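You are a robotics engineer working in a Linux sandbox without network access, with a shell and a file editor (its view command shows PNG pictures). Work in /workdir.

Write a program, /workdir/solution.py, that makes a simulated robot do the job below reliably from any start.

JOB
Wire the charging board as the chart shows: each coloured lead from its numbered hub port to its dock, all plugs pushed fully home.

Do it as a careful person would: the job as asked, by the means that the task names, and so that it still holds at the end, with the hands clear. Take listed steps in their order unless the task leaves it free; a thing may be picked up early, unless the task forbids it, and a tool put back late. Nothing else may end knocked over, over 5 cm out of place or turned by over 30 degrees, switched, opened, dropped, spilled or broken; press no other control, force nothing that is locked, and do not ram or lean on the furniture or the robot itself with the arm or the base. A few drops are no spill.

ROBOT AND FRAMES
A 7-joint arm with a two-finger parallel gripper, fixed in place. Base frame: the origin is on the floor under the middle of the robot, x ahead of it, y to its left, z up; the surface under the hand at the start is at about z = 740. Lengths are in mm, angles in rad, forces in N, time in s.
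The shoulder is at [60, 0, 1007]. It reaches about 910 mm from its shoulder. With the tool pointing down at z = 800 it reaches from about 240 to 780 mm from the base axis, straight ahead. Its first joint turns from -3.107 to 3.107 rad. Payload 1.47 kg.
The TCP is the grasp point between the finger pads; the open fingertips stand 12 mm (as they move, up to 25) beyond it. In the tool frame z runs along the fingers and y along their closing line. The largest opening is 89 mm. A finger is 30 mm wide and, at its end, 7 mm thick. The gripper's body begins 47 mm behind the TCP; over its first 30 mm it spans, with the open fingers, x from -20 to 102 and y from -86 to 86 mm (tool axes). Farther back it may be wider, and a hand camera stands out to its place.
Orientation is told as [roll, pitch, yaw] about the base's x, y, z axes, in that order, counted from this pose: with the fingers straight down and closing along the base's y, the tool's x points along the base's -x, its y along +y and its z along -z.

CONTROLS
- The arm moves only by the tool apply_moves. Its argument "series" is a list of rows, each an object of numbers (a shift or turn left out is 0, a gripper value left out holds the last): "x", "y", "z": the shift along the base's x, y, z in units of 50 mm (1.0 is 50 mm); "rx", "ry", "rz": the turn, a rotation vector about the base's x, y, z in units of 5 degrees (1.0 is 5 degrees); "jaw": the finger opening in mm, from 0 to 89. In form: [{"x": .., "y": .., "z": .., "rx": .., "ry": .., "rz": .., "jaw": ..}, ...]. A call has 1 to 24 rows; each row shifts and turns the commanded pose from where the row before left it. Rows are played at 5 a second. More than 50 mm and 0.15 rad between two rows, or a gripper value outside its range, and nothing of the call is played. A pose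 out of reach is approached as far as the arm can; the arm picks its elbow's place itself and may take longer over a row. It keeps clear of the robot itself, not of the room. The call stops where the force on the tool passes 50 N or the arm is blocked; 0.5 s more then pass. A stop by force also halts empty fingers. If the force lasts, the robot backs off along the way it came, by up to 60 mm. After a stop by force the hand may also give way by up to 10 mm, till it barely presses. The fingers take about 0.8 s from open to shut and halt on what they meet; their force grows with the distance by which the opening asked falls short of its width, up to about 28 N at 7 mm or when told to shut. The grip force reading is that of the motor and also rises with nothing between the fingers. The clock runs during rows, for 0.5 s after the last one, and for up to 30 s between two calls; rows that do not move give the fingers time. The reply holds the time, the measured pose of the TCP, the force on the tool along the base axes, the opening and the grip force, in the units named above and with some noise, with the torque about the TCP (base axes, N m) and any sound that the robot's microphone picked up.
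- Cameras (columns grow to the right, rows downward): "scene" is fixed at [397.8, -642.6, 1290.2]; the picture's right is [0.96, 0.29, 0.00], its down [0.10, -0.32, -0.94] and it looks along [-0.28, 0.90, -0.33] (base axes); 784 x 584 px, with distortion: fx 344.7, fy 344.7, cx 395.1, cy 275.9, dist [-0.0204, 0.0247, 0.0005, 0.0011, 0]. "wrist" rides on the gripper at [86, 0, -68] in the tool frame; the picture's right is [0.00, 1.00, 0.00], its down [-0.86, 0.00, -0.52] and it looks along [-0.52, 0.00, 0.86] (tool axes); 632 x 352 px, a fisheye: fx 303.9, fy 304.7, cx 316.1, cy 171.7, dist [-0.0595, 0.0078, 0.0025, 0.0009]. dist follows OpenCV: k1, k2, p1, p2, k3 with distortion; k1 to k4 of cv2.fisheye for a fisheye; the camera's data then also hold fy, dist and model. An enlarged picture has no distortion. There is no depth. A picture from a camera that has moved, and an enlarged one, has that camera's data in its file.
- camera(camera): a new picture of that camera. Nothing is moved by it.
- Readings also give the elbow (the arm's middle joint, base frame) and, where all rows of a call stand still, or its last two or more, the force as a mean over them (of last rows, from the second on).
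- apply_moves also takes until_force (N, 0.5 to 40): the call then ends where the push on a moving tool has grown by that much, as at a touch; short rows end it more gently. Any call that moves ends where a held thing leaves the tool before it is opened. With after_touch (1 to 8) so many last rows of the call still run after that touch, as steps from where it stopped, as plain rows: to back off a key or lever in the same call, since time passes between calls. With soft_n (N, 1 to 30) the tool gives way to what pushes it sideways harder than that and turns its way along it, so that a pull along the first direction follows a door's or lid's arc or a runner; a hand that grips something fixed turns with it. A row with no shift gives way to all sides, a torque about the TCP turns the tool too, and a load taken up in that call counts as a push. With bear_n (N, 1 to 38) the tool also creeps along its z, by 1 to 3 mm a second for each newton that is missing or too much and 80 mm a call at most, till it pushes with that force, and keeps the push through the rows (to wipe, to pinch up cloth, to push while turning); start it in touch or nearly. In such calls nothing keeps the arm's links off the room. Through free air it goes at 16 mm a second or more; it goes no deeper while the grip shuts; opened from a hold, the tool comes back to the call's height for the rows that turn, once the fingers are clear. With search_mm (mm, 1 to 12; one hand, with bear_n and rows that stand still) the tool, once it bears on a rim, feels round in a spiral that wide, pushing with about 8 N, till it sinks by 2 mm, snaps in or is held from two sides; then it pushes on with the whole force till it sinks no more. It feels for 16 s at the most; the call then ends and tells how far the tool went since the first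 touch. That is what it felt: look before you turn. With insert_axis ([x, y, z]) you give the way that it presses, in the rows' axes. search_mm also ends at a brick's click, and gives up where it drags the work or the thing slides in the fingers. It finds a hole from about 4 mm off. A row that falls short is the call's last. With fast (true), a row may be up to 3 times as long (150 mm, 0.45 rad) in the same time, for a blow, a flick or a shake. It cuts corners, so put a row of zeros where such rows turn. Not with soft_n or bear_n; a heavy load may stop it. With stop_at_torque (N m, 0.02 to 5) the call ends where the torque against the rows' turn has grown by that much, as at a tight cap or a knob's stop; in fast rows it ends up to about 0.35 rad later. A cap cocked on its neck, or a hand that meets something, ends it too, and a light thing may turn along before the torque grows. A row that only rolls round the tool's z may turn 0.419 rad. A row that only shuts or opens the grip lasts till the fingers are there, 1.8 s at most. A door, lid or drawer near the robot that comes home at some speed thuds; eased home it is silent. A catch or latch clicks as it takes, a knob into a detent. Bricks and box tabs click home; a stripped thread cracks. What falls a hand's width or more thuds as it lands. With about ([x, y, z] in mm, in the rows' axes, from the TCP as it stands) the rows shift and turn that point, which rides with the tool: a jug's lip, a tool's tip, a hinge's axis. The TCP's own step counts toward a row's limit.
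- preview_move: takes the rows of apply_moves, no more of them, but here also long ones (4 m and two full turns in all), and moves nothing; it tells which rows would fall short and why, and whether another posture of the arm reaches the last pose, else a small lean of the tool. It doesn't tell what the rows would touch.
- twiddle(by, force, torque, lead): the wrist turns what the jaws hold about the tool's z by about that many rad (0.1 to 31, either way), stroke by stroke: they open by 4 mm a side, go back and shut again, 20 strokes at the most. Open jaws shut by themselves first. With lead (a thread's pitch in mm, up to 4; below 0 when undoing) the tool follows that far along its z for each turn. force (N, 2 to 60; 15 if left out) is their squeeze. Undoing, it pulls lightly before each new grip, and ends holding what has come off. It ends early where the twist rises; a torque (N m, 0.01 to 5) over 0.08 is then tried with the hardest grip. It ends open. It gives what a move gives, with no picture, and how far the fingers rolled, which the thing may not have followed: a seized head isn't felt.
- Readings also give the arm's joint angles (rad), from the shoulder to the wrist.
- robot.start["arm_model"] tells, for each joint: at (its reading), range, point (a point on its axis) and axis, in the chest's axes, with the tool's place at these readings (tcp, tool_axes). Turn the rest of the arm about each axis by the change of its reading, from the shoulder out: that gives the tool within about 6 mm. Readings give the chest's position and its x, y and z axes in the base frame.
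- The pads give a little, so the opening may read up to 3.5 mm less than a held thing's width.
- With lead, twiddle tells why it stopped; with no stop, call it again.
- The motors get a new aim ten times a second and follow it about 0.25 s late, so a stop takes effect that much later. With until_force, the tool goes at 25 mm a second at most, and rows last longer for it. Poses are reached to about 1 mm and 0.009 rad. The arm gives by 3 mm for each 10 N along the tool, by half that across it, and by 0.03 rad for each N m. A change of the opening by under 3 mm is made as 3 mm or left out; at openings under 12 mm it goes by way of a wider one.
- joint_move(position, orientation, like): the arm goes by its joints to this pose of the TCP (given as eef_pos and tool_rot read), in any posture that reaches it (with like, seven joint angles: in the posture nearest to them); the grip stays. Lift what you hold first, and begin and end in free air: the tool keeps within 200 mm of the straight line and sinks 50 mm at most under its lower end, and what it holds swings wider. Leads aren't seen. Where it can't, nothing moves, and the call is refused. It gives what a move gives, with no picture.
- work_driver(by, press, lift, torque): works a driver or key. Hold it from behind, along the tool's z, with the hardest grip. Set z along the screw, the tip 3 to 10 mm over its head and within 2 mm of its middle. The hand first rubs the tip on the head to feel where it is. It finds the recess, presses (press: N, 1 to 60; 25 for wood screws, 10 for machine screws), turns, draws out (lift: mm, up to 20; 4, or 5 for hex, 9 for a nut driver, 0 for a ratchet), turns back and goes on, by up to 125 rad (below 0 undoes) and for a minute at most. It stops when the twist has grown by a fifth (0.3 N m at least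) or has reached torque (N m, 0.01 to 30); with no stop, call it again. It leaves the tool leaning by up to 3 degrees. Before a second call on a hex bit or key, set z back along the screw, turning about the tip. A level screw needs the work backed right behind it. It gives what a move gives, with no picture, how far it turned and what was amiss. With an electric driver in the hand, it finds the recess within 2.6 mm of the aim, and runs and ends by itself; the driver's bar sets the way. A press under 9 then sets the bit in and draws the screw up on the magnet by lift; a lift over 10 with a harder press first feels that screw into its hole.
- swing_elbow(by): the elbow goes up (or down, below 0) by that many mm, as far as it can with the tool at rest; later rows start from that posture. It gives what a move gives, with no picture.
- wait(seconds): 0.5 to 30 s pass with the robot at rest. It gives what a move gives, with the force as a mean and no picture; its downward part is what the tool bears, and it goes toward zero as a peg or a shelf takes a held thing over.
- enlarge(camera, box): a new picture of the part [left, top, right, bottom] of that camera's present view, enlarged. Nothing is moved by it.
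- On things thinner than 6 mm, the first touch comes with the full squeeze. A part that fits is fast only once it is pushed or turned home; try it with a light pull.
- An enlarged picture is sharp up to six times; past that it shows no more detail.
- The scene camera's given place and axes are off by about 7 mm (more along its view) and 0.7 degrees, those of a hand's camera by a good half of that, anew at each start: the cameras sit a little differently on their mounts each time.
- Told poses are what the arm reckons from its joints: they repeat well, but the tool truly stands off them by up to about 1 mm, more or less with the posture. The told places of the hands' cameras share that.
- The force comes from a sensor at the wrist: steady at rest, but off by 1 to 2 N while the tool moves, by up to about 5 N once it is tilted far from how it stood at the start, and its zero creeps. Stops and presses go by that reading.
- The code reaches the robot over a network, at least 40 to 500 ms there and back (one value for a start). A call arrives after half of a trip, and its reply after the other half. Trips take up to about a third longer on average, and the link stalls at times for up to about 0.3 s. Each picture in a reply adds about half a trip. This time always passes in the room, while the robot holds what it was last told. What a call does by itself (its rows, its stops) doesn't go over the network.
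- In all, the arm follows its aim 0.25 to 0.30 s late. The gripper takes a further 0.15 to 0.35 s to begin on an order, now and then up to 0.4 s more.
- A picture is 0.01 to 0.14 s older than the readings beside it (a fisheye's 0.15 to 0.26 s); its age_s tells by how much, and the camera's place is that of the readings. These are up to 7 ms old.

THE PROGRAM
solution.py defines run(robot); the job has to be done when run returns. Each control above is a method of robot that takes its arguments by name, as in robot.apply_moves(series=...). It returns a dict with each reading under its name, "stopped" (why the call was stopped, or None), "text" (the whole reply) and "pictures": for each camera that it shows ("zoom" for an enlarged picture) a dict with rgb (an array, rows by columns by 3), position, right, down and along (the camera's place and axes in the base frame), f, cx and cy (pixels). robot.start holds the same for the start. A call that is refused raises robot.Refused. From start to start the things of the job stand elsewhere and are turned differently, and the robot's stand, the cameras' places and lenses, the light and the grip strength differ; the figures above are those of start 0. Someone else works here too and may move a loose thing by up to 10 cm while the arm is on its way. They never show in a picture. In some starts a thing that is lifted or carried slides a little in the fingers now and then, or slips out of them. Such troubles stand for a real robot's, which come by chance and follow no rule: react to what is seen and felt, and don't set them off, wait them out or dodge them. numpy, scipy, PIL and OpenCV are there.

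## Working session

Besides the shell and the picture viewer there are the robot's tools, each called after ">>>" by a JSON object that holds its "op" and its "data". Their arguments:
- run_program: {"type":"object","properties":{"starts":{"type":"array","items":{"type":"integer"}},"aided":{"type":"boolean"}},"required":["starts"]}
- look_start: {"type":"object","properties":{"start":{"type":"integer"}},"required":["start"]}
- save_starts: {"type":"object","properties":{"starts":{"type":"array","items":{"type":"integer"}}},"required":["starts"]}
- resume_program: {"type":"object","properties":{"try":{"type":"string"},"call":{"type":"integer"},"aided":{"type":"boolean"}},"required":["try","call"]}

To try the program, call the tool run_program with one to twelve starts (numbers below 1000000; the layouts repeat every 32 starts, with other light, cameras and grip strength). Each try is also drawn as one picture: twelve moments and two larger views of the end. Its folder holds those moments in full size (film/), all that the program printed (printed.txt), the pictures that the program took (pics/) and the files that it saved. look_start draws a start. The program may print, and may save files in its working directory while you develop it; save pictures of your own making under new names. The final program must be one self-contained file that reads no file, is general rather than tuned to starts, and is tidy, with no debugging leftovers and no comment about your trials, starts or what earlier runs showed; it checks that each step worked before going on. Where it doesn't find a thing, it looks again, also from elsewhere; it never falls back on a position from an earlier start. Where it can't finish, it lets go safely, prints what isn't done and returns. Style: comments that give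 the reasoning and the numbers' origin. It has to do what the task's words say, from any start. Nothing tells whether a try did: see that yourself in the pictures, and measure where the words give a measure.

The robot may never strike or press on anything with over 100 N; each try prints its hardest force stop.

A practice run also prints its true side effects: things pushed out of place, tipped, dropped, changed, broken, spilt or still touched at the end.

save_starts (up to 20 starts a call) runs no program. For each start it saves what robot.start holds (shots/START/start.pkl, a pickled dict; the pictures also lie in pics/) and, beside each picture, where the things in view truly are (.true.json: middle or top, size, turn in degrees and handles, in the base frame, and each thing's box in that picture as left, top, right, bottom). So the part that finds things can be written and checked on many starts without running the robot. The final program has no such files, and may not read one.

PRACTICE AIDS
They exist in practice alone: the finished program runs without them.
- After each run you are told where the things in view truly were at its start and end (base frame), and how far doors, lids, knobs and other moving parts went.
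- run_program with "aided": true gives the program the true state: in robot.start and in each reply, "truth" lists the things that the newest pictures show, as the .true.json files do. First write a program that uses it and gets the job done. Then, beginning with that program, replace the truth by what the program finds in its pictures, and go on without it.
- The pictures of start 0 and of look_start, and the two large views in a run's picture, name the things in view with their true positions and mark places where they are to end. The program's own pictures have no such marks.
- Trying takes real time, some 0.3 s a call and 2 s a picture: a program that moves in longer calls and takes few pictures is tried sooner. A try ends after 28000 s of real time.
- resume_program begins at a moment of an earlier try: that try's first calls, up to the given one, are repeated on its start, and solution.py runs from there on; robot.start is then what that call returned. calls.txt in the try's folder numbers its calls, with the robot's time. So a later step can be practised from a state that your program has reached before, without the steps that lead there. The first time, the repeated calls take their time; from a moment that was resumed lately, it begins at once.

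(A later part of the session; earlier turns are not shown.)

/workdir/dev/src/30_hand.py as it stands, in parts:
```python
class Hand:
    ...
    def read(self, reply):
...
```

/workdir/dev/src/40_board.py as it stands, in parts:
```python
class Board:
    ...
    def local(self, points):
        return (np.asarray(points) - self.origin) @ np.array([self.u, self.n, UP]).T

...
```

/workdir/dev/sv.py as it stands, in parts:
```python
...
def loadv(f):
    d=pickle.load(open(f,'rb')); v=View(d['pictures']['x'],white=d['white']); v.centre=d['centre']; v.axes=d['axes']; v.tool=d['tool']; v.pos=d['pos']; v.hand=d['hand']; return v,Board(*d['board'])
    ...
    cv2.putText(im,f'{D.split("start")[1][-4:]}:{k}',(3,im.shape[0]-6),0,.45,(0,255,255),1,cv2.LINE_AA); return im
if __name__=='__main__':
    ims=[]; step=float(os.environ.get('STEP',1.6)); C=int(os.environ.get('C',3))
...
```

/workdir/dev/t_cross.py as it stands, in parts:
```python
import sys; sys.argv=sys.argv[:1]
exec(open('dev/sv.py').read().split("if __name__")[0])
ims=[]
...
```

View /workdir/dev/v.jpg

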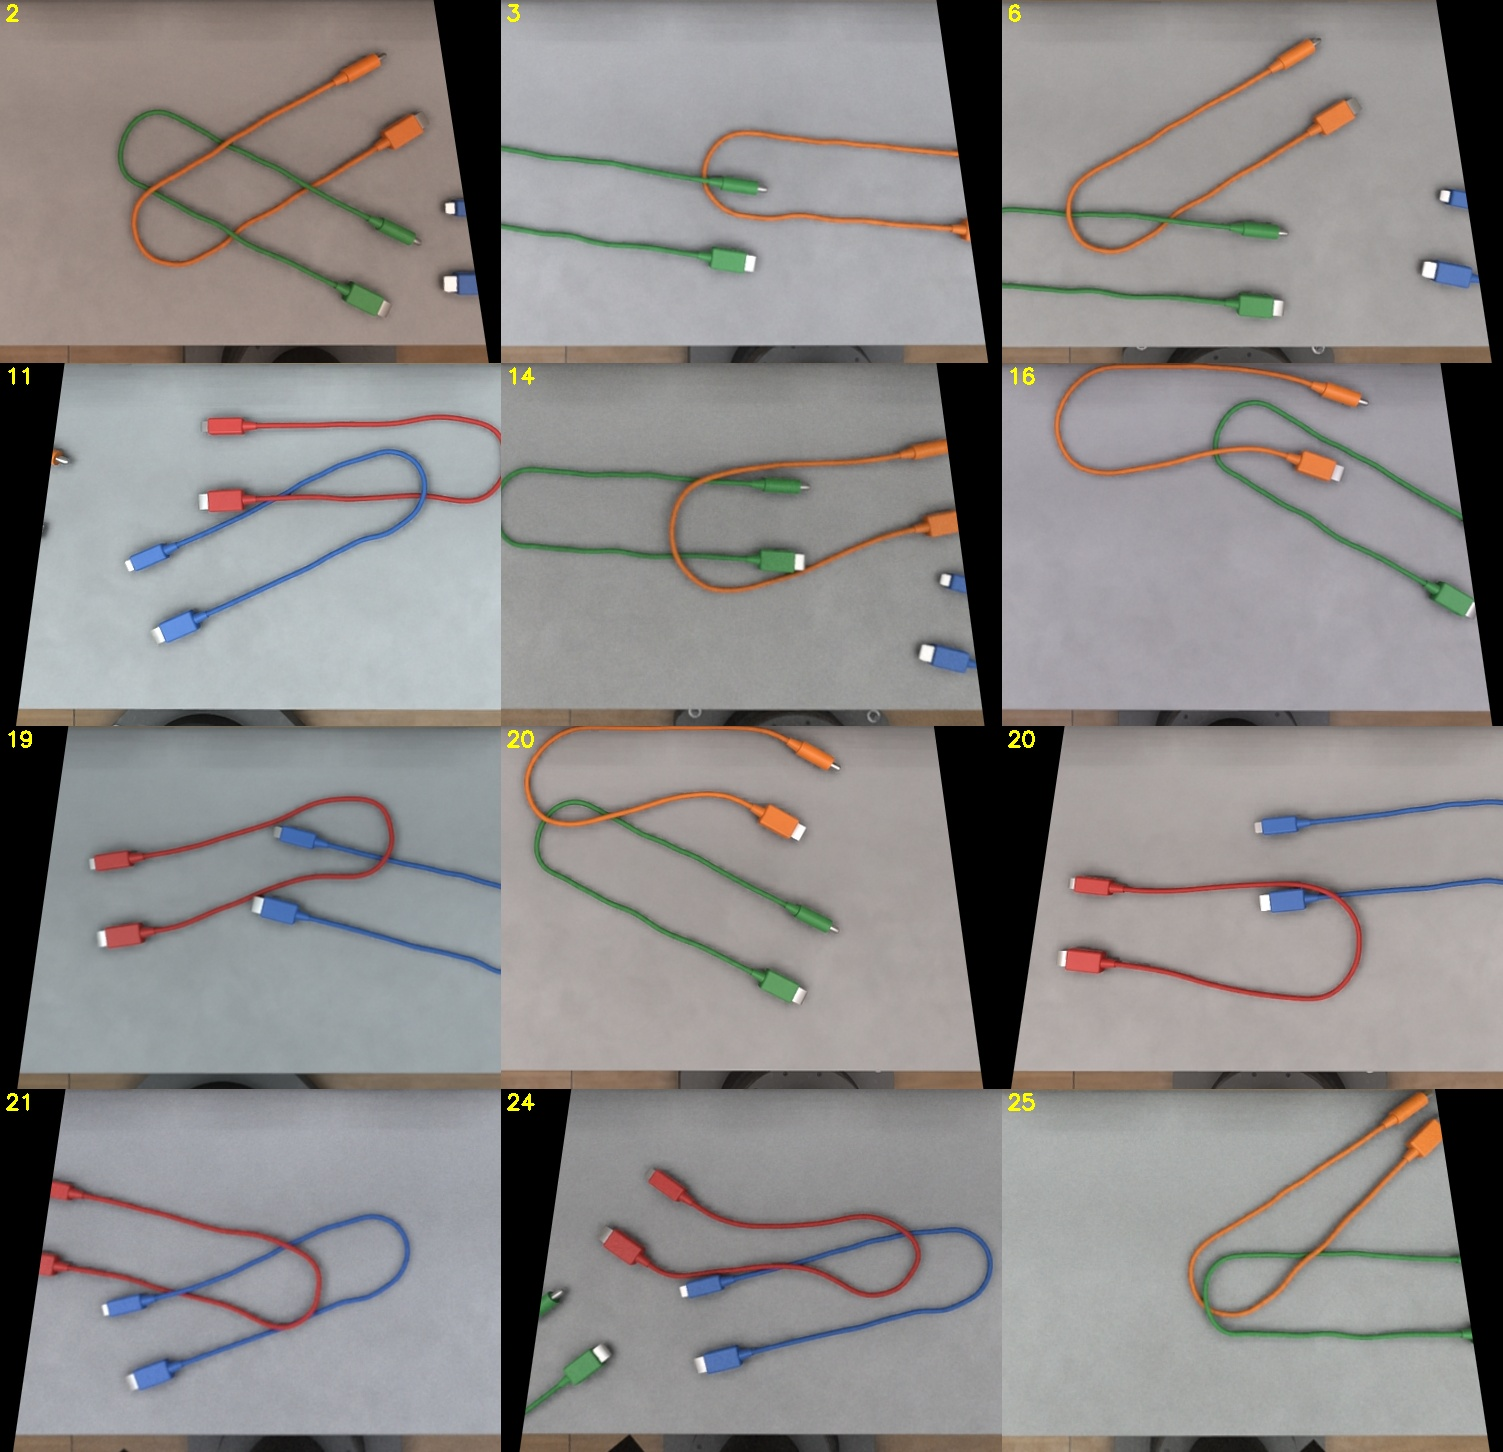

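```bash
cd /workdir; for d in runs/020_* runs/021_*; do echo "== $d rounds $(grep -c '^--- ' $d/log.txt) hoists $(grep -c landing $d/log.txt) pulls $(grep -c '^pull' $d/log.txt) tips $(grep -c 'tip over' $d/log.txt) t=$(grep '^--- ' $d/log.txt | tail -1 | cut -d' ' -f3)"; grep TROUBLE $d/log.txt | sort | uniq -c; done; grep -l "does not go in" runs/*/log.txt; ls -la --time-style=full-iso runs/021_start*/log.txt runs/021_start2/solution.py
```

```text
== runs/020_start1 rounds 11 hoists 5 pulls 1 tips 0 t=t=1262
      1 TROUBLE the move with the lead is held up
== runs/020_start13 rounds 11 hoists 4 pulls 2 tips 0 t=t=1020
== runs/020_start20 rounds 30 hoists 5 pulls 3 tips 3 t=t=1755
      1 TROUBLE the fingers met something 10 mm above the table
      3 TROUBLE the green plug for flosser has slid in the fingers
      8 TROUBLE the grip on the green plug reads 0.0 mm
      1 TROUBLE the grip on the green plug reads 19.5 mm
      2 TROUBLE the lead slipped out of the fingers
== runs/020_start3 rounds 15 hoists 4 pulls 6 tips 0 t=t=1339
== runs/020_start6 rounds 60 hoists 3 pulls 0 tips 0 t=t=1320
     54 TROUBLE the green lead has no free place to take hold of
== runs/020_start7 rounds 15 hoists 4 pulls 3 tips 1 t=t=1160
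      1 TROUBLE the grip on the green plug reads 10.1 mm
      1 TROUBLE the red plug for port 4 has slid in the fingers
== runs/021_start11 rounds 37 hoists 4 pulls 25 tips 1 t=t=2919
      1 TROUBLE the blue plug for the face brush has slid in the fingers
      1 TROUBLE the blue plug for the face brush is not where it was seen
      1 TROUBLE the fingers met something 3 mm above the table
      8 TROUBLE the move with the lead is held up
== runs/021_start12 rounds 11 hoists 4 pulls 1 tips 1 t=t=1129
== runs/021_start14 rounds 13 hoists 4 pulls 1 tips 0 t=t=1166
      1 TROUBLE the green plug for the flosser has slid in the fingers
== runs/021_start16 rounds 11 hoists 4 pulls 1 tips 1 t=t=1129
== runs/021_start17 rounds 11 hoists 4 pulls 2 tips 0 t=t=1065
== runs/021_start19 rounds 10 hoists 4 pulls 1 tips 0 t=t=1094
== runs/021_start2 rounds 46 hoists 3 pulls 16 tips 1 t=t=1917
      1 TROUBLE the blue plug for the face brush has slid in the fingers
      1 TROUBLE the fingers met something 9 mm above the table
     20 TROUBLE the green lead has no free place to take hold of
      4 TROUBLE the move with the lead is held up
== runs/021_start21 rounds 48 hoists 2 pulls 27 tips 1 t=t=2465
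      1 TROUBLE the blue plug for port 1 is not where it was seen
      6 TROUBLE the blue plug for the face brush is not where it was seen
      1 TROUBLE the grip on the red plug reads 10.0 mm
      4 TROUBLE the move with the lead is held up
      5 TROUBLE the red plug for the lash curler is not where it was seen
== runs/021_start24 rounds 9 hoists 4 pulls 0 tips 0 t=t=990
== runs/021_start25 rounds 30 hoists 3 pulls 4 tips 1 t=t=1350
     18 TROUBLE the green lead has no free place to take hold of
== runs/021_start31 rounds 15 hoists 4 pulls 3 tips 2 t=t=1283
      1 TROUBLE the blue plug for the face brush has slid in the fingers
== runs/021_start6 rounds 15 hoists 4 pulls 5 tips 0 t=t=1353
      1 TROUBLE the lead slipped out of the fingers
-rw-r--r-- 1 agent agent 17773 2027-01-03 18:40:35.274325314 +0000 runs/021_start11/log.txt
-rw-r--r-- 1 agent agent  6803 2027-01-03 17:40:33.082700137 +0000 runs/021_start12/log.txt
-rw-r--r-- 1 agent agent  7237 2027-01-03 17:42:34.392049005 +0000 runs/021_start14/log.txt
-rw-r--r-- 1 agent agent  6177 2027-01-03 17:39:19.281424051 +0000 runs/021_start16/log.txt
-rw-r--r-- 1 agent agent  6392 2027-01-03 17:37:15.961805216 +0000 runs/021_start17/log.txt
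-rw-r--r-- 1 agent agent  6228 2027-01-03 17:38:20.028914070 +0000 runs/021_start19/log.txt
-rw-r--r-- 1 agent agent 18299 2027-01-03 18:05:18.936457372 +0000 runs/021_start2/log.txt
-rw-r--r-- 1 agent agent 59938 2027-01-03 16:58:48.458614192 +0000 runs/021_start2/solution.py
-rw-r--r-- 1 agent agent 20092 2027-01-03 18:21:02.807519281 +0000 runs/021_start21/log.txt
-rw-r--r-- 1 agent agent  6058 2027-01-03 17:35:58.509650988 +0000 runs/021_start24/log.txt
-rw-r--r-- 1 agent agent 10256 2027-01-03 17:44:50.115267461 +0000 runs/021_start25/log.txt
-rw-r--r-- 1 agent agent  7686 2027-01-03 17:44:34.251789665 +0000 runs/021_start31/log.txt
-rw-r--r-- 1 agent agent  7857 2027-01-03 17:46:20.109486940 +0000 runs/021_start6/log.txt
```

```bash
cd /workdir; for s in 14 31 6; do echo "=== $s"; grep -v "SWING\|^@\|face \[\|push \[\|touch" runs/021_start$s/log.txt | cut -c1-170; done
```

```text
=== 14
mount [ 3.8  2.2 -5.7] [-0.3  0.5  0.2] [462.5 459.7   0. ] 40.09178857303576
--- 1 t=51 edge -278.0 next: orange; seated 
    bA:-14,-236,77(0.94) bB:0,-177,77(0.94) oA:-19,-128,-79(0.99) oB:-31,-69,-79(0.96) gA:-151,-158,-94(0.88) gB:-147,-98,-94(0.93) rA:55,-130,72(0.95) rB:73,-73,72(0.97)
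connect orange plug for port 2
  hover USB-A 0.96 [ -17.1 -128.2  744.5] [ 0.9 -1.2  0.3] [0. 0.]
  grip 16.7 27.4
  landing [-300. -200.  740.] room 46 chord 322
  sight 1.00 [ 29.7   0.3 -26.9] [0.2 0.3 0.5] 0.5 [-0.2 -0.  -0.1] 16.7 [ 0.8  0.5  0.1  2.  -0.1  0.6 -2.8]
--- 2 t=188 edge -278.0 next: orange; seated 0.96/+1.0/-1 
    bA:-13,-236,77(0.80) bB:6,-178,73(0.85S) oB:-276,-212,90(0.94) gA:-151,-158,-94(0.89) gB:-147,-99,-94(0.95) rA:56,-130,72(0.96) rB:74,-72,72(0.98)
connect orange plug for the toothbrush
  hover barrel 0.95 [-276.4 -212.4  745.1] [-0.4  0.4 -0.6] [ 0.3 -0.6]
  grip 11.7 28.4
  sight 1.00 [ 31.8  -0.3 -26.8] [ 0.7 -0.3 -0.1] -1.2 [ 0.1 -0.  -0.2] 11.7 [ 1.3  0.8  0.   1.3 -0.1  0.9 -2.4]
--- 3 t=279 edge -278.0 next: red; seated 0.95/+0.6/-1 0.96/+0.8/0 
    bA:-13,-237,77(0.99S) bB:1,-177,77(0.97) gA:-151,-158,-93(0.90) gB:-150,-97,-96(0.81) rA:56,-130,72(0.96) rB:74,-73,72(0.97)
connect red plug for port 4
  hover USB-A 0.97 [  53.9 -129.6  744.2] [-1.2  2.   0.2] [-0.3  0.2]
  grip 17.2 28.0
  landing [ 280. -170.  740.] room 94 chord 256
  sight 1.00 [ 29.9  -0.1 -26.6] [ 0.2 -0.1  0.9] 0.9 [-0.1  0.  -0.2] 16.7 [ 0.6  0.4  0.1  2.  -0.1  0.6 -3. ]
--- 4 t=412 edge -278.0 next: red; seated 0.96/+0.3/-1 0.95/+0.9/1 0.84/+0.2/-1 
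    bA:-14,-236,77(0.96) bB:0,-178,76(0.96) gA:-151,-158,-93(0.87) gB:-151,-97,-96(0.81) rB:254,-205,-102(0.99)
connect red plug for the lash curler
  hover USB-C 0.96 [ 256.3 -205.5  746. ] [ 1.4 -2.   0.7] [  0.4 -26.6]
  grip 13.2 28.1
  sight 1.00 [ 26.3  -0.1 -26.6] [-1.5 -0.1 -0.7] -1.2 [ 0.1  0.  -0.2] 13.2 [0.6 0.5 0.  2.  0.  0.6 3. ]
--- 5 t=500 edge -281.0 next: orange; seated 0.95/-2.1/-1 0.94/+1.0/1 0.84/-2.2/0 0.83/+0.2/0 
    bA:-13,-239,76(0.92) bB:2,-180,76(0.94) oA:? gA:-152,-158,-93(0.88) gB:-150,-100,-96(0.81) rA:?
press again orange plug for port 2 [-19.   -2.1 779.9]
--- 6 t=552 edge -278.0 next: red; seated 0.95/+0.2/-1 0.93/+0.4/1 0.84/+0.8/0 0.84/+0.7/1 
    bA:-13,-236,77(0.95) bB:1,-177,76(0.95) gA:-151,-158,-93(0.87) gB:-150,-97,-97(0.84) rA:?
press again red plug for port 4 [ 61.    0.8 779.7]
--- 7 t=600 edge -278.0 next: green; seated 0.94/+0.1/0 0.94/+0.7/1 0.81/+0.3/-1 0.83/+0.8/1 
    bA:-14,-236,77(0.94) bB:1,-177,76(0.95) gA:-152,-97,-98(0.93S) gB:-160,-94,72(0.62)
pull [-225.3 -154.3  740. ] -89 14 [-370. -210.  740.]
  grip 3.3 27.6
--- 8 t=644 edge -278.0 next: green; seated 0.95/+0.4/-0 0.96/+0.9/1 0.82/+0.5/-1 0.82/+0.8/0 
    bA:-12,-236,77(0.92) bB:2,-177,75(0.97) gA:-285,-229,-116(0.90) gB:-150,-96,-100(0.77)
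connect green plug for port 3
  hover USB-A 0.96 [-283.2 -230.2  744. ] [ 0.3 -2.  -0. ] [-0.9  0.3]
  grip 16.7 28.4
  landing [ 280. -130.  740.] room 75 chord 275
  sight 1.00 [ 31.    0.2 -27.2] [0.8 0.2 0.6] 1.9 [-0.2  0.   0. ] 16.7 [ 0.8  0.4 -0.   2.  -0.   0.5 -3. ]
--- 9 t=792 edge -278.0 next: green; seated 0.95/+0.1/-0 0.95/+0.6/0 0.95/+0.6/0 0.83/-0.0/-0 0.77/+0.7/1 
    bA:-14,-236,77(0.94) bB:0,-177,76(0.96) gB:232,-142,-101(0.94)
connect green plug for the flosser
  hover barrel 0.71 [ 233.7 -142.5  745.1] [ 0.8 -1.9 -0.4] [-2.8 -0.2]
  grip 11.7 28.2
  sight 0.97 [ 32.8  -0.3 -30.8] [ 1.6 -0.3 -2.7] -6.8 [-0.5  0.  -0.2] 11.7 [ 0.5  0.5 -0.1  1.9  0.2  0.6  2.6]
  sight 1.00 [ 29.2  -0.6 -38.6] [-3.6 -0.2 -7.8] -16.0 [-0.5  0.  -0.1] 11.7 [ 0.4  0.5 -0.1  2.   0.4  0.4  2.5]
TROUBLE the green plug for the flosser has slid in the fingers
--- 10 t=861 edge -278.0 next: green; seated 0.92/-0.3/-1 0.95/+0.8/-0 0.91/+0.3/-0 0.82/+0.1/-1 0.83/+0.6/0 
    bA:-13,-236,78(0.92) bB:1,-178,76(0.93) gB:307,-99,-8(0.96)
connect green plug for the flosser
  hover barrel 0.94 [307.2 -97.4 745.7] [1.3 0.8 0.4] [3.  1.5]
  grip 11.7 28.3
  sight 0.93 [ 30.7  -0.1 -22.7] [-0.2 -0.1  2.3] 3.4 [-0.4  0.  -0.1] 11.7 [ 0.5  0.6 -0.1  1.8  0.2  0.7  2.7]
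--- 11 t=942 edge -278.0 next: blue; seated 0.95/+0.3/-0 0.96/+1.2/0 0.95/+0.7/0 0.92/+0.3/-1 0.85/+0.4/0 0.80/+0.7/0 
    bA:-14,-236,77(0.96) bB:0,-177,76(0.98)
connect blue plug for port 1
  hover USB-A 0.96 [ -14.6 -235.3  744.3] [0.3 1.  0.2] [-0.2 -0.1]
  grip 17.2 28.2
  landing [-300. -150.  740.] room 74 chord 264
  sight 1.00 [ 30.2  -0.1 -27. ] [ 0.3 -0.1  0.4] 1.1 [-0.1 -0.   0. ] 16.7 [ 0.9  0.5  0.1  1.9 -0.1  0.6 -2.8]
--- 12 t=1078 edge -278.0 next: blue; seated 0.92/+1.2/0 0.95/+0.5/-0 0.96/+0.5/1 0.95/+1.1/0 0.94/+0.3/-0 0.85/+0.9/0 0.77/+1.1/1 
    bB:-296,-231,149(0.95)
connect blue plug for the face brush
  hover USB-C 0.96 [-297.2 -232.5  744.2] [-1.3 -0.1 -0.2] [-1.2  0.7]
  grip 12.8 27.9
  sight 1.00 [ 27.1  -0.1 -26.5] [ 0.6 -0.1  0.8] 0.6 [-0.1 -0.  -0.1] 13.2 [ 1.1  0.6  0.   1.7 -0.1  0.7 -2.6]
--- 13 t=1166 edge -278.0 next: None; seated 0.95/+0.8/-0 0.89/+0.3/-1 0.96/+0.4/-1 0.96/+0.8/0 0.96/+0.8/1 0.92/+0.6/-1 0.85/+0.7/1 0.83/+0.8/0 
    
=== 31
mount [-0.   3.4 -2.6] [ 0.3 -0.3 -0.2] [360.4 540.2   0. ] 48.939016232918064
--- 1 t=55 edge -277.0 next: orange; seated 
    bA:165,-226,83(0.97S) bB:169,-166,87(0.91) oA:-121,-115,-119(0.92) oB:-91,-63,-120(0.93) gA:-55,-185,-105(0.91) gB:-40,-127,-104(0.96) rA:57,-162,56(0.95) rB:91,-112,
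pull [-126.1 -111.6  740. ] -151 35 [-320. -140.  740.]
  grip 17.2 28.2
--- 2 t=105 edge -277.0 next: orange; seated 
    bA:164,-226,83(0.96S) bB:169,-166,87(0.90) oA:-102,-63,-101(0.99S) oB:-112,-60,69(0.61) gA:-55,-185,-105(0.91) gB:-41,-127,-102(0.94) rA:57,-162,56(0.93) rB:89,-112,5
pull [-106.3  -61.9  740. ] 37 40 [  20. -210.  740.]
  grip 11.6 27.7
--- 3 t=157 edge -278.0 next: orange; seated 
    bA:164,-227,83(0.98S) bB:169,-166,86(0.91) oA:-298,-222,157(0.93) oB:20,-213,-143(0.98) gA:-55,-185,-105(0.87) gB:-40,-128,-103(0.91) rA:57,-163,55(0.93) rB:91,-113,5
connect orange plug for port 2
  hover USB-A 0.96 [-298.  -223.1  744.7] [-1.1 -0.6  1. ] [-0.9  0.3]
  grip 17.2 27.7
  landing [-340. -160.  740.] room 69 chord 342
  sight 1.00 [ 29.8  -0.2 -26.8] [-0.  -0.2  1.4] 3.4 [-0.1 -0.   0.5] 16.8 [ 1.1  0.5 -0.   1.9 -0.1  0.6 -2.8]
--- 4 t=294 edge -277.0 next: orange; seated 0.97/+1.0/0 
    bA:165,-227,83(0.95S) bB:171,-166,86(0.92) oB:-334,-161,83(0.94) gA:-56,-186,-104(0.80) gB:-55,-122,66(0.53) rA:57,-162,56(0.93) rB:91,-112,56(0.99)
connect orange plug for the toothbrush
  hover barrel 0.95 [-334.8 -161.5  745.2] [-1.   0.4 -0. ] [0.5 0.6]
  grip 11.2 27.8
  sight 1.00 [ 31.4  -0.2 -27.2] [ 0.6 -0.2  0.2] -1.5 [-0.1  0.   0.4] 11.2 [ 1.5  0.9  0.1  1.1 -0.1  1.  -2.4]
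--- 5 t=393 edge -277.0 next: red; seated 0.98/+1.3/-1 0.95/+0.3/0 
    bA:165,-226,87(0.91) bB:169,-166,87(0.91) gA:-56,-185,-104(0.92) gB:-41,-127,-103(0.93) rA:56,-162,56(0.92) rB:90,-112,55(0.96)
connect red plug for port 4
  hover USB-A 0.97 [  55.  -161.7  744.5] [-0.9  1.2  0.5] [-0.  0.]
  grip 16.8 28.1
  landing [  60. -200.  740.] room 77 chord 160
  sight 1.00 [ 30.8  -0.4 -28. ] [ 0.  -0.4  0.5] 0.3 [ 0.4 -0.   0.2] 16.8 [ 1.   0.4  0.   2.  -0.   0.6 -3. ]
--- 6 t=521 edge -278.0 next: red; seated 0.96/+1.4/-1 0.95/+0.7/0 0.86/+1.7/-0 
    bA:166,-226,87(0.89) bB:169,-166,87(0.94) gA:-56,-185,-104(0.92) gB:-41,-127,-103(0.96) rB:81,-193,144(0.99)
connect red plug for the lash curler
  hover USB-C 0.96 [  79.3 -193.6  744.8] [-1.4  0.6  0.1] [-0.5 -4.8]
  grip 13.2 27.8
  sight 1.00 [ 28.1  -0.1 -27.3] [ 0.2 -0.1  0.4] 0.9 [ 0.  -0.   0.5] 13.2 [ 0.9  0.4 -0.1  2.   0.1  0.5  3. ]
--- 7 t=611 edge -277.0 next: green; seated 0.98/+1.3/-1 0.95/+0.7/-0 0.84/+1.4/-2 0.83/+1.2/0 
    bA:165,-226,83(0.95S) bB:168,-166,88(0.83) gA:-56,-185,-105(0.88) gB:-40,-127,-103(0.96)
connect green plug for port 3
  hover USB-A 0.96 [ -54.7 -186.3  744.2] [ 0.  -1.3 -0.6] [-0.7  0.2]
  grip 17.2 28.3
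  landing [-190. -200.  740.] room 77 chord 264
  sight 1.00 [ 31.5  -0.3 -27.1] [ 1.  -0.3  1.9] 4.2 [0.1 0.  0.4] 16.8 [ 1.2  0.5 -0.1  2.   0.1  0.6 -3. ]
--- 8 t=744 edge -277.0 next: green; seated 0.96/+1.0/-1 0.96/+1.0/1 0.93/+1.1/0 0.84/+1.4/-2 0.84/+1.5/0 
    bA:165,-226,83(0.98S) bB:167,-167,84(0.85S) gB:-165,-199,53(0.91)
connect green plug for the flosser
  hover barrel 0.96 [-167.9 -197.6  745. ] [-1.3  2.4  0.7] [-0.5  3.3]
  grip 11.6 27.4
  sight 1.00 [ 32.2  -0.5 -27.3] [ 1.7 -0.5  0.8] -0.1 [ 0.1 -0.   0.5] 11.6 [ 0.7  0.5 -0.1  1.9  0.2  0.6  2.7]
--- 9 t=849 edge -277.0 next: blue; seated 0.97/+1.1/-1 0.94/+0.8/1 0.92/+1.0/0 0.92/+0.7/0 0.82/+1.0/-2 0.84/+1.1/1 
    bA:164,-227,83(0.95S) bB:172,-167,86(0.72)
pull [ 237.3 -169.6  740. ] 88 14 [ 440. -130.  740.]
  grip 3.2 27.7
--- 10 t=896 edge -277.0 next: blue; seated 0.98/+1.0/-1 0.96/+0.7/1 0.94/+1.2/0 0.92/+1.0/1 0.84/+1.2/-0 0.84/+1.5/1 
    bA:205,-222,86(0.94) bB:375,-96,58(0.96)
connect blue plug for port 1
  hover USB-A 0.96 [ 203.3 -221.2  744.1] [-1.   1.3  0.3] [-0.4 -0. ]
  grip 16.8 27.7
  landing [-280. -160.  740.] room 74 chord 251
  sight 1.00 [ 30.2  -0.3 -27.6] [ 0.4 -0.3  1.1] 2.9 [ 0.1 -0.   0.2] 16.8 [ 0.9  0.6  0.3  1.9 -0.4  0.7 -2.6]
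--- 11 t=1048 edge -277.0 next: blue; seated 0.91/+1.3/1 0.96/+1.1/-1 0.96/+0.8/0 0.95/+1.5/1 0.91/+1.0/-0 0.84/+1.4/1 0.83/+1.1/1 
    bB:-266,-202,140(0.97S)
connect blue plug for the face brush
  hover USB-C 0.96 [-267.3 -204.3  745.1] [-2.9 -1.1 -6.9] [ 0.8 89.9]
  grip 10.0 28.1
  tip over 0.8
  SHORT [  3.6 -26.3 -40.1] None [1.62, 1.27, 0.06, 0.57, -0.09, 1.87, 1.51] [1.63, 1.28, 0.06, 0.55, -0.09, 1.89, 1.51] 1041.1 None
--- 12 t=1086 edge -277.0 next: blue; seated 0.95/+1.3/1 0.97/+0.9/-1 0.97/+0.5/1 0.95/+1.3/0 0.95/+0.8/0 0.85/+1.4/0 0.83/+1.1/1 
    bB:-243,-219,154(0.98S)
connect blue plug for the face brush
  hover USB-C 0.96 [-245.  -219.1  744.8] [-1.3  0.8  0.8] [ 1.2 90.1]
  grip 10.0 27.6
  tip over -0.8
--- 13 t=1125 edge -277.0 next: blue; seated 0.93/+1.4/0 0.98/+1.1/-1 0.97/+0.6/1 0.95/+1.3/1 0.89/+0.6/-0 0.85/+1.2/-0 0.82/+0.9/1 
    bB:-235,-235,-179(0.94)
connect blue plug for the face brush
  hover USB-C 0.96 [-235.1 -236.1  744.2] [-1.1 -0.8 -0.4] [-1.4  0.6]
  grip 12.8 28.1
  sight 0.91 [ 26.8   0.  -23.3] [-0.3  0.   5.3] 16.8 None 13.2 [ 1.3  0.7  0.1  1.6 -0.2  0.7 -2.5]
TROUBLE the blue plug for the face brush has slid in the fingers
--- 14 t=1195 edge -278.0 next: blue; seated 0.92/+1.6/-1 0.95/+1.4/-1 0.96/+0.4/1 0.95/+1.6/1 0.90/+1.0/-0 0.82/+1.5/0 0.82/+1.2/1 
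    bB:-44,-129,-66(0.99)
connect blue plug for the face brush
  hover USB-C 0.96 [ -43.1 -129.8  744.1] [ 0.1 -1.  -0.5] [-0.   0.6]
  grip 12.8 27.8
  sight 1.00 [ 27.3   0.  -27.6] [0.5 0.  0.7] 0.1 [-0.3 -0.   0.5] 13.2 [ 1.3  0.7  0.   1.6 -0.1  0.7 -2.5]
--- 15 t=1283 edge -277.0 next: None; seated 0.93/+1.2/-1 0.89/+1.0/-1 0.96/+1.0/-1 0.97/+0.7/1 0.91/+1.0/1 0.93/+1.1/1 0.83/+1.1/0 0.85/+1.3/1 
    
=== 6
mount [-0.4 -0.6  0.7] [ 0.3  0.1 -0.4] [525.9 370.4   0. ] 40.055664393025324
--- 1 t=58 edge -278.0 next: orange; seated 
    bA:-11,-219,79(0.94) bB:1,-160,79(0.96) oA:-105,-95,-59(0.97) oB:-135,-44,-59(0.97) gA:-167,-246,-92(0.95S) gB:-165,-184,-96(0.94) rA:126,-81,70(0.93) rB:148,-24,69(0
drag from under green
pull [-111.1  -98.2  740. ] -59 27 [ 450. -180.  740.]
  grip 16.7 25.2
--- 2 t=128 edge -278.0 next: red; seated 
    bA:20,-216,67(0.94) bB:41,-140,70(0.86) oA:456,-183,-113(0.88) oB:-5,-139,75(0.76) gA:-158,-280,153(0.95S) gB:-16,-258,156(0.95) rA:126,-81,70(0.97) rB:147,-24,69(0.9
connect red plug for port 4
  hover USB-A 0.96 [126.7 -80.2 744.1] [ 0.7 -0.   0.1] [-0.6 -0.3]
  grip 16.7 25.0
  landing [-180. -130.  740.] room 74 chord 256
  sight 1.00 [ 30.2  -0.4 -27.1] [-0.1 -0.4  1.7] 4.0 [ 0.1  0.  -0.1] 16.7 [0.5 0.4 0.  2.  0.  0.5 3. ]
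--- 3 t=278 edge -278.0 next: red; seated 0.86/+0.7/-0 
    bA:42,-140,69(0.93S) bB:? oA:456,-183,-112(0.89) oB:-5,-139,74(0.55) gA:-157,-281,153(0.94S) gB:-16,-258,156(0.96) rB:-155,-163,70(0.94)
connect red plug for the lash curler
  hover USB-C 0.96 [-155.5 -161.7  744.4] [0.7 1.1 0.4] [-0.2 -0.1]
  grip 13.3 25.1
  sight 1.00 [ 26.6  -0.5 -27.6] [-0.3 -0.5  0.6] 0.2 [ 0.2 -0.   0.1] 12.7 [ 0.5  0.5 -0.1  1.9  0.2  0.6  2.7]
--- 4 t=380 edge -278.0 next: blue; seated 0.83/+0.1/-1 0.83/+0.5/1 
    bA:21,-216,67(0.91) bB:42,-141,70(0.70) oA:458,-184,-113(0.98S) oB:-5,-139,74(0.78) gA:-157,-281,159(0.91) gB:-15,-259,156(0.93)
drag from under orange
pull [  27.3 -218.9  740. ] 67 27 [-410. -130.  740.]
  grip 17.1 24.7
--- 5 t=442 edge -278.0 next: orange; seated 0.82/+0.5/-1 0.83/+0.1/0 
    bA:-413,-133,96(0.91) bB:50,-135,-86(0.64) oA:447,-179,-96(0.92) oB:-10,-125,68(0.88) gA:-156,-282,152(0.97S) gB:-14,-265,-176(0.96)
connect orange plug for port 2
  hover USB-A 0.96 [ 448.3 -178.5  744.5] [ 0.7 -0.8 -0.1] [-0.1  0. ]
  grip 16.7 25.1
  SHORT [   0.3    2.1 -129.7] 0.0 [-0.09, 0.62, -0.02, 1.68, -0.13, 0.77, -2.17] [-0.1, 0.54, -0.0, 1.64, -0.13, 0.88, -2.19] 1230.9 stopped in row 3: the held thing lef
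TROUBLE the lead slipped out of the fingers
--- 6 t=481 edge -278.0 next: orange; seated 0.80/+0.4/-1 0.82/+0.2/0 
    bA:-412,-133,96(0.93) bB:51,-135,-87(0.62) oA:444,-187,-97(0.93) oB:-8,-124,66(0.87) gA:-157,-281,157(0.92) gB:-14,-265,-176(0.93)
pull [ 402.6 -182.5  740. ] -95 14 [ 390. -140.  740.]
  grip 3.7 24.8
--- 7 t=526 edge -278.0 next: orange; seated 0.85/+0.5/-1 0.81/+0.1/-0 
    bA:-412,-133,96(0.92) bB:50,-135,-88(0.60) oA:432,-141,-92(0.92) oB:-9,-124,66(0.83) gA:-157,-281,152(0.95S) gB:-14,-265,-176(0.95)
connect orange plug for port 2
  hover USB-A 0.96 [ 432.7 -141.5  744.5] [ 0.4 -0.6  0.1] [ 0.  -0.2]
  grip 16.7 24.4
  landing [-300. -200.  740.] room 65 chord 322
  sight 1.00 [ 29.5  -0.3 -27.2] [-1.  -0.3  0.9] 3.7 [-0.1  0.  -0.1] 16.7 [ 0.2  0.5  0.5  2.  -0.4  0.6 -2.9]
--- 8 t=693 edge -278.0 next: orange; seated 0.95/+0.1/1 0.81/+0.0/-0 0.84/+0.1/-0 
    bA:-403,-130,89(0.96S) bB:61,-140,-93(0.83) oB:-290,-213,84(0.97) gA:-157,-280,157(0.88) gB:-15,-265,-176(0.97)
connect orange plug for the toothbrush
  hover barrel 0.95 [-290.3 -211.8  745.2] [ 0.6  1.1 -0.5] [ 0.2 -3.7]
  grip 11.5 24.9
  sight 1.00 [ 31.1  -0.6 -27.1] [-0.5 -0.6  0. ] -1.6 [0.  0.  0.1] 11.5 [ 1.2  0.6  0.   1.7 -0.1  0.7 -2.6]
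--- 9 t=794 edge -278.0 next: blue; seated 0.95/+0.3/0 0.96/-0.0/-0 0.83/+0.5/-1 0.80/-0.2/0 
    bA:-403,-130,90(0.96S) bB:61,-140,-92(0.83) gA:-157,-282,152(0.96S) gB:-15,-264,-176(0.96)
pull [-366.3 -130.5  740. ] 90 14 [-350. -180.  740.]
  grip 6.8 24.9
--- 10 t=837 edge -278.0 next: blue; seated 0.93/+0.2/0 0.95/+0.2/-0 0.85/+0.5/-1 0.83/+0.5/0 
    bA:-386,-181,89(0.96S) bB:60,-139,-94(0.79) gA:-157,-280,159(0.90) gB:-15,-265,-176(0.95)
pull [-380.1 -181.3  740. ] 89 27 [-350. -120.  740.]
  grip 17.1 24.4
--- 11 t=882 edge -278.0 next: blue; seated 0.93/-0.1/-0 0.93/-0.1/1 0.82/+0.2/-0 0.81/+0.2/-0 
    bA:-357,-119,83(0.93) bB:60,-139,-95(0.82) gA:-157,-281,158(0.93) gB:-14,-265,-176(0.94)
connect blue plug for port 1
  hover USB-A 0.96 [-356.4 -118.5  744.1] [0.7 0.2 0.3] [-0.6  0. ]
  grip 17.1 25.1
  landing [-260. -200.  740.] room 78 chord 256
  sight 1.00 [ 30.6  -0.6 -28.1] [ 0.7 -0.6  0.5] 1.0 [0.3 0.  0. ] 16.7 [ 0.8  0.4 -0.   2.  -0.   0.5 -3. ]
--- 12 t=1024 edge -278.0 next: blue; seated 0.91/+0.4/0 0.95/+0.4/-0 0.96/-0.2/1 0.85/+0.5/-1 0.77/+0.4/1 
    bB:-268,-243,154(0.95) gA:-157,-282,172(0.88) gB:-14,-265,-172(0.96)
connect blue plug for the face brush
  hover USB-C 0.96 [-268.9 -243.6  744.4] [-0.6  0.3 -0. ] [-1.1  0.4]
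  grip 12.7 24.7
  sight 1.00 [ 26.9  -0.2 -27.9] [-0.2 -0.2  0.4] 0.7 [-0.  0.  0.] 13.3 [ 0.9  0.5  0.   2.  -0.1  0.6 -2.8]
--- 13 t=1124 edge -278.0 next: green; seated 0.94/+0.4/0 0.80/-0.2/-2 0.92/+0.0/-1 0.95/-0.1/0 0.86/+0.5/-1 0.80/-0.1/1 
    gA:-158,-282,172(0.89) gB:-15,-265,-172(0.96)
connect green plug for the flosser
  hover barrel 0.95 [ -14.2 -265.6  745.3] [-0.2 -0.9  0.1] [-1.1  0.3]
  grip 11.5 24.5
  landing [ -10. -160.  740.] room 67 chord 332
  sight 1.00 [ 32.   -0.3 -24.6] [ 1.  -0.3  3.1] 4.2 [0.1 0.  0.8] 11.5 [ 0.2  0.7 -0.1  1.6  0.2  0.7  2.5]
--- 14 t=1260 edge -278.0 next: green; seated 0.93/+0.6/-0 0.81/+0.5/-1 0.98/+0.6/-0 0.96/+0.3/1 0.89/+0.4/-0 0.81/+0.3/-0 0.59/+0.1/-1 
    gA:-14,-186,132(0.92)
connect green plug for port 3
  hover USB-A 0.96 [ -15.4 -187.3  744.8] [-1.8  0.5  1.5] [-8.4  0.3]
  grip 16.7 24.5
  sight 1.00 [ 29.   -0.5 -29.9] [-0.2 -0.5  1.1] -0.4 [0. 0. 0.] 17.1 [ 0.8  0.4 -0.1  2.2  0.2  0.3  2.9]
--- 15 t=1353 edge -278.0 next: None; seated 0.96/+0.2/0 0.84/+0.0/-2 0.96/+0.3/-0 0.96/-0.1/0 0.93/+0.4/-0 0.90/+0.0/0 0.84/+0.5/-1 0.81/+0.1/0 
    
```

```bash
cd /workdir; cat dev/show.py; cat > dev/t_sl.py <<'E'
import sys
exec(open('dev/sv.py').read().split("if __name__")[0])
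ims=[]
for f in ['14/09s0','14/09s1','14/10s0','11/14s0','11/14s1','11/14s2','2/11s0','31/13s0','31/14s0']:
    v,b=loadv('runs/021_start'+f+'.pkl'); im=cv2.resize(v.rgb[:,:,::-1],(500,500)); cv2.putText(im,f+' %s'%np.round(b.local(v.pos)),(5,20),0,.6,(0,255,255),2); ims.append(im)
cv2.imwrite('dev/v.jpg',np.vstack([np.hstack(ims[i:i+3]) for i in range(0,len(ims),3)]))
E
python3 dev/t_sl.py
```

```text
import sys,glob,pickle,cv2,numpy as np,os
d=sys.argv[1] if os.path.isdir(sys.argv[1]) else sorted(glob.glob('runs/*_start*'))[-1]
names=[a for a in sys.argv[1:] if not os.path.isdir(a)]
S=int(os.environ.get('S',500)); C=int(os.environ.get('C',3)); ims=[]
for nm in names:
  for f in sorted(glob.glob(f'{d}/{nm}.pkl')):
    p=list(pickle.load(open(f,'rb'))['pictures'].values())[0]; im=p['rgb'][:,:,::-1]
    if p['down'][2]>0: im=im[::-1,::-1]
    k=S/max(im.shape[:2]); im=cv2.resize(im,None,fx=k,fy=k,interpolation=cv2.INTER_AREA); t=np.zeros((S,S,3),np.uint8); t[:im.shape[0],:im.shape[1]]=im[:S,:S]
    cv2.putText(t,os.path.basename(f)[:-4],(5,20),0,.6,(0,255,255),2); ims.append(t)
while len(ims)%C: ims.append(ims[0]*0)
cv2.imwrite('dev/v.jpg',np.vstack([np.hstack(ims[i:i+C]) for i in range(0,len(ims),C)]))
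```

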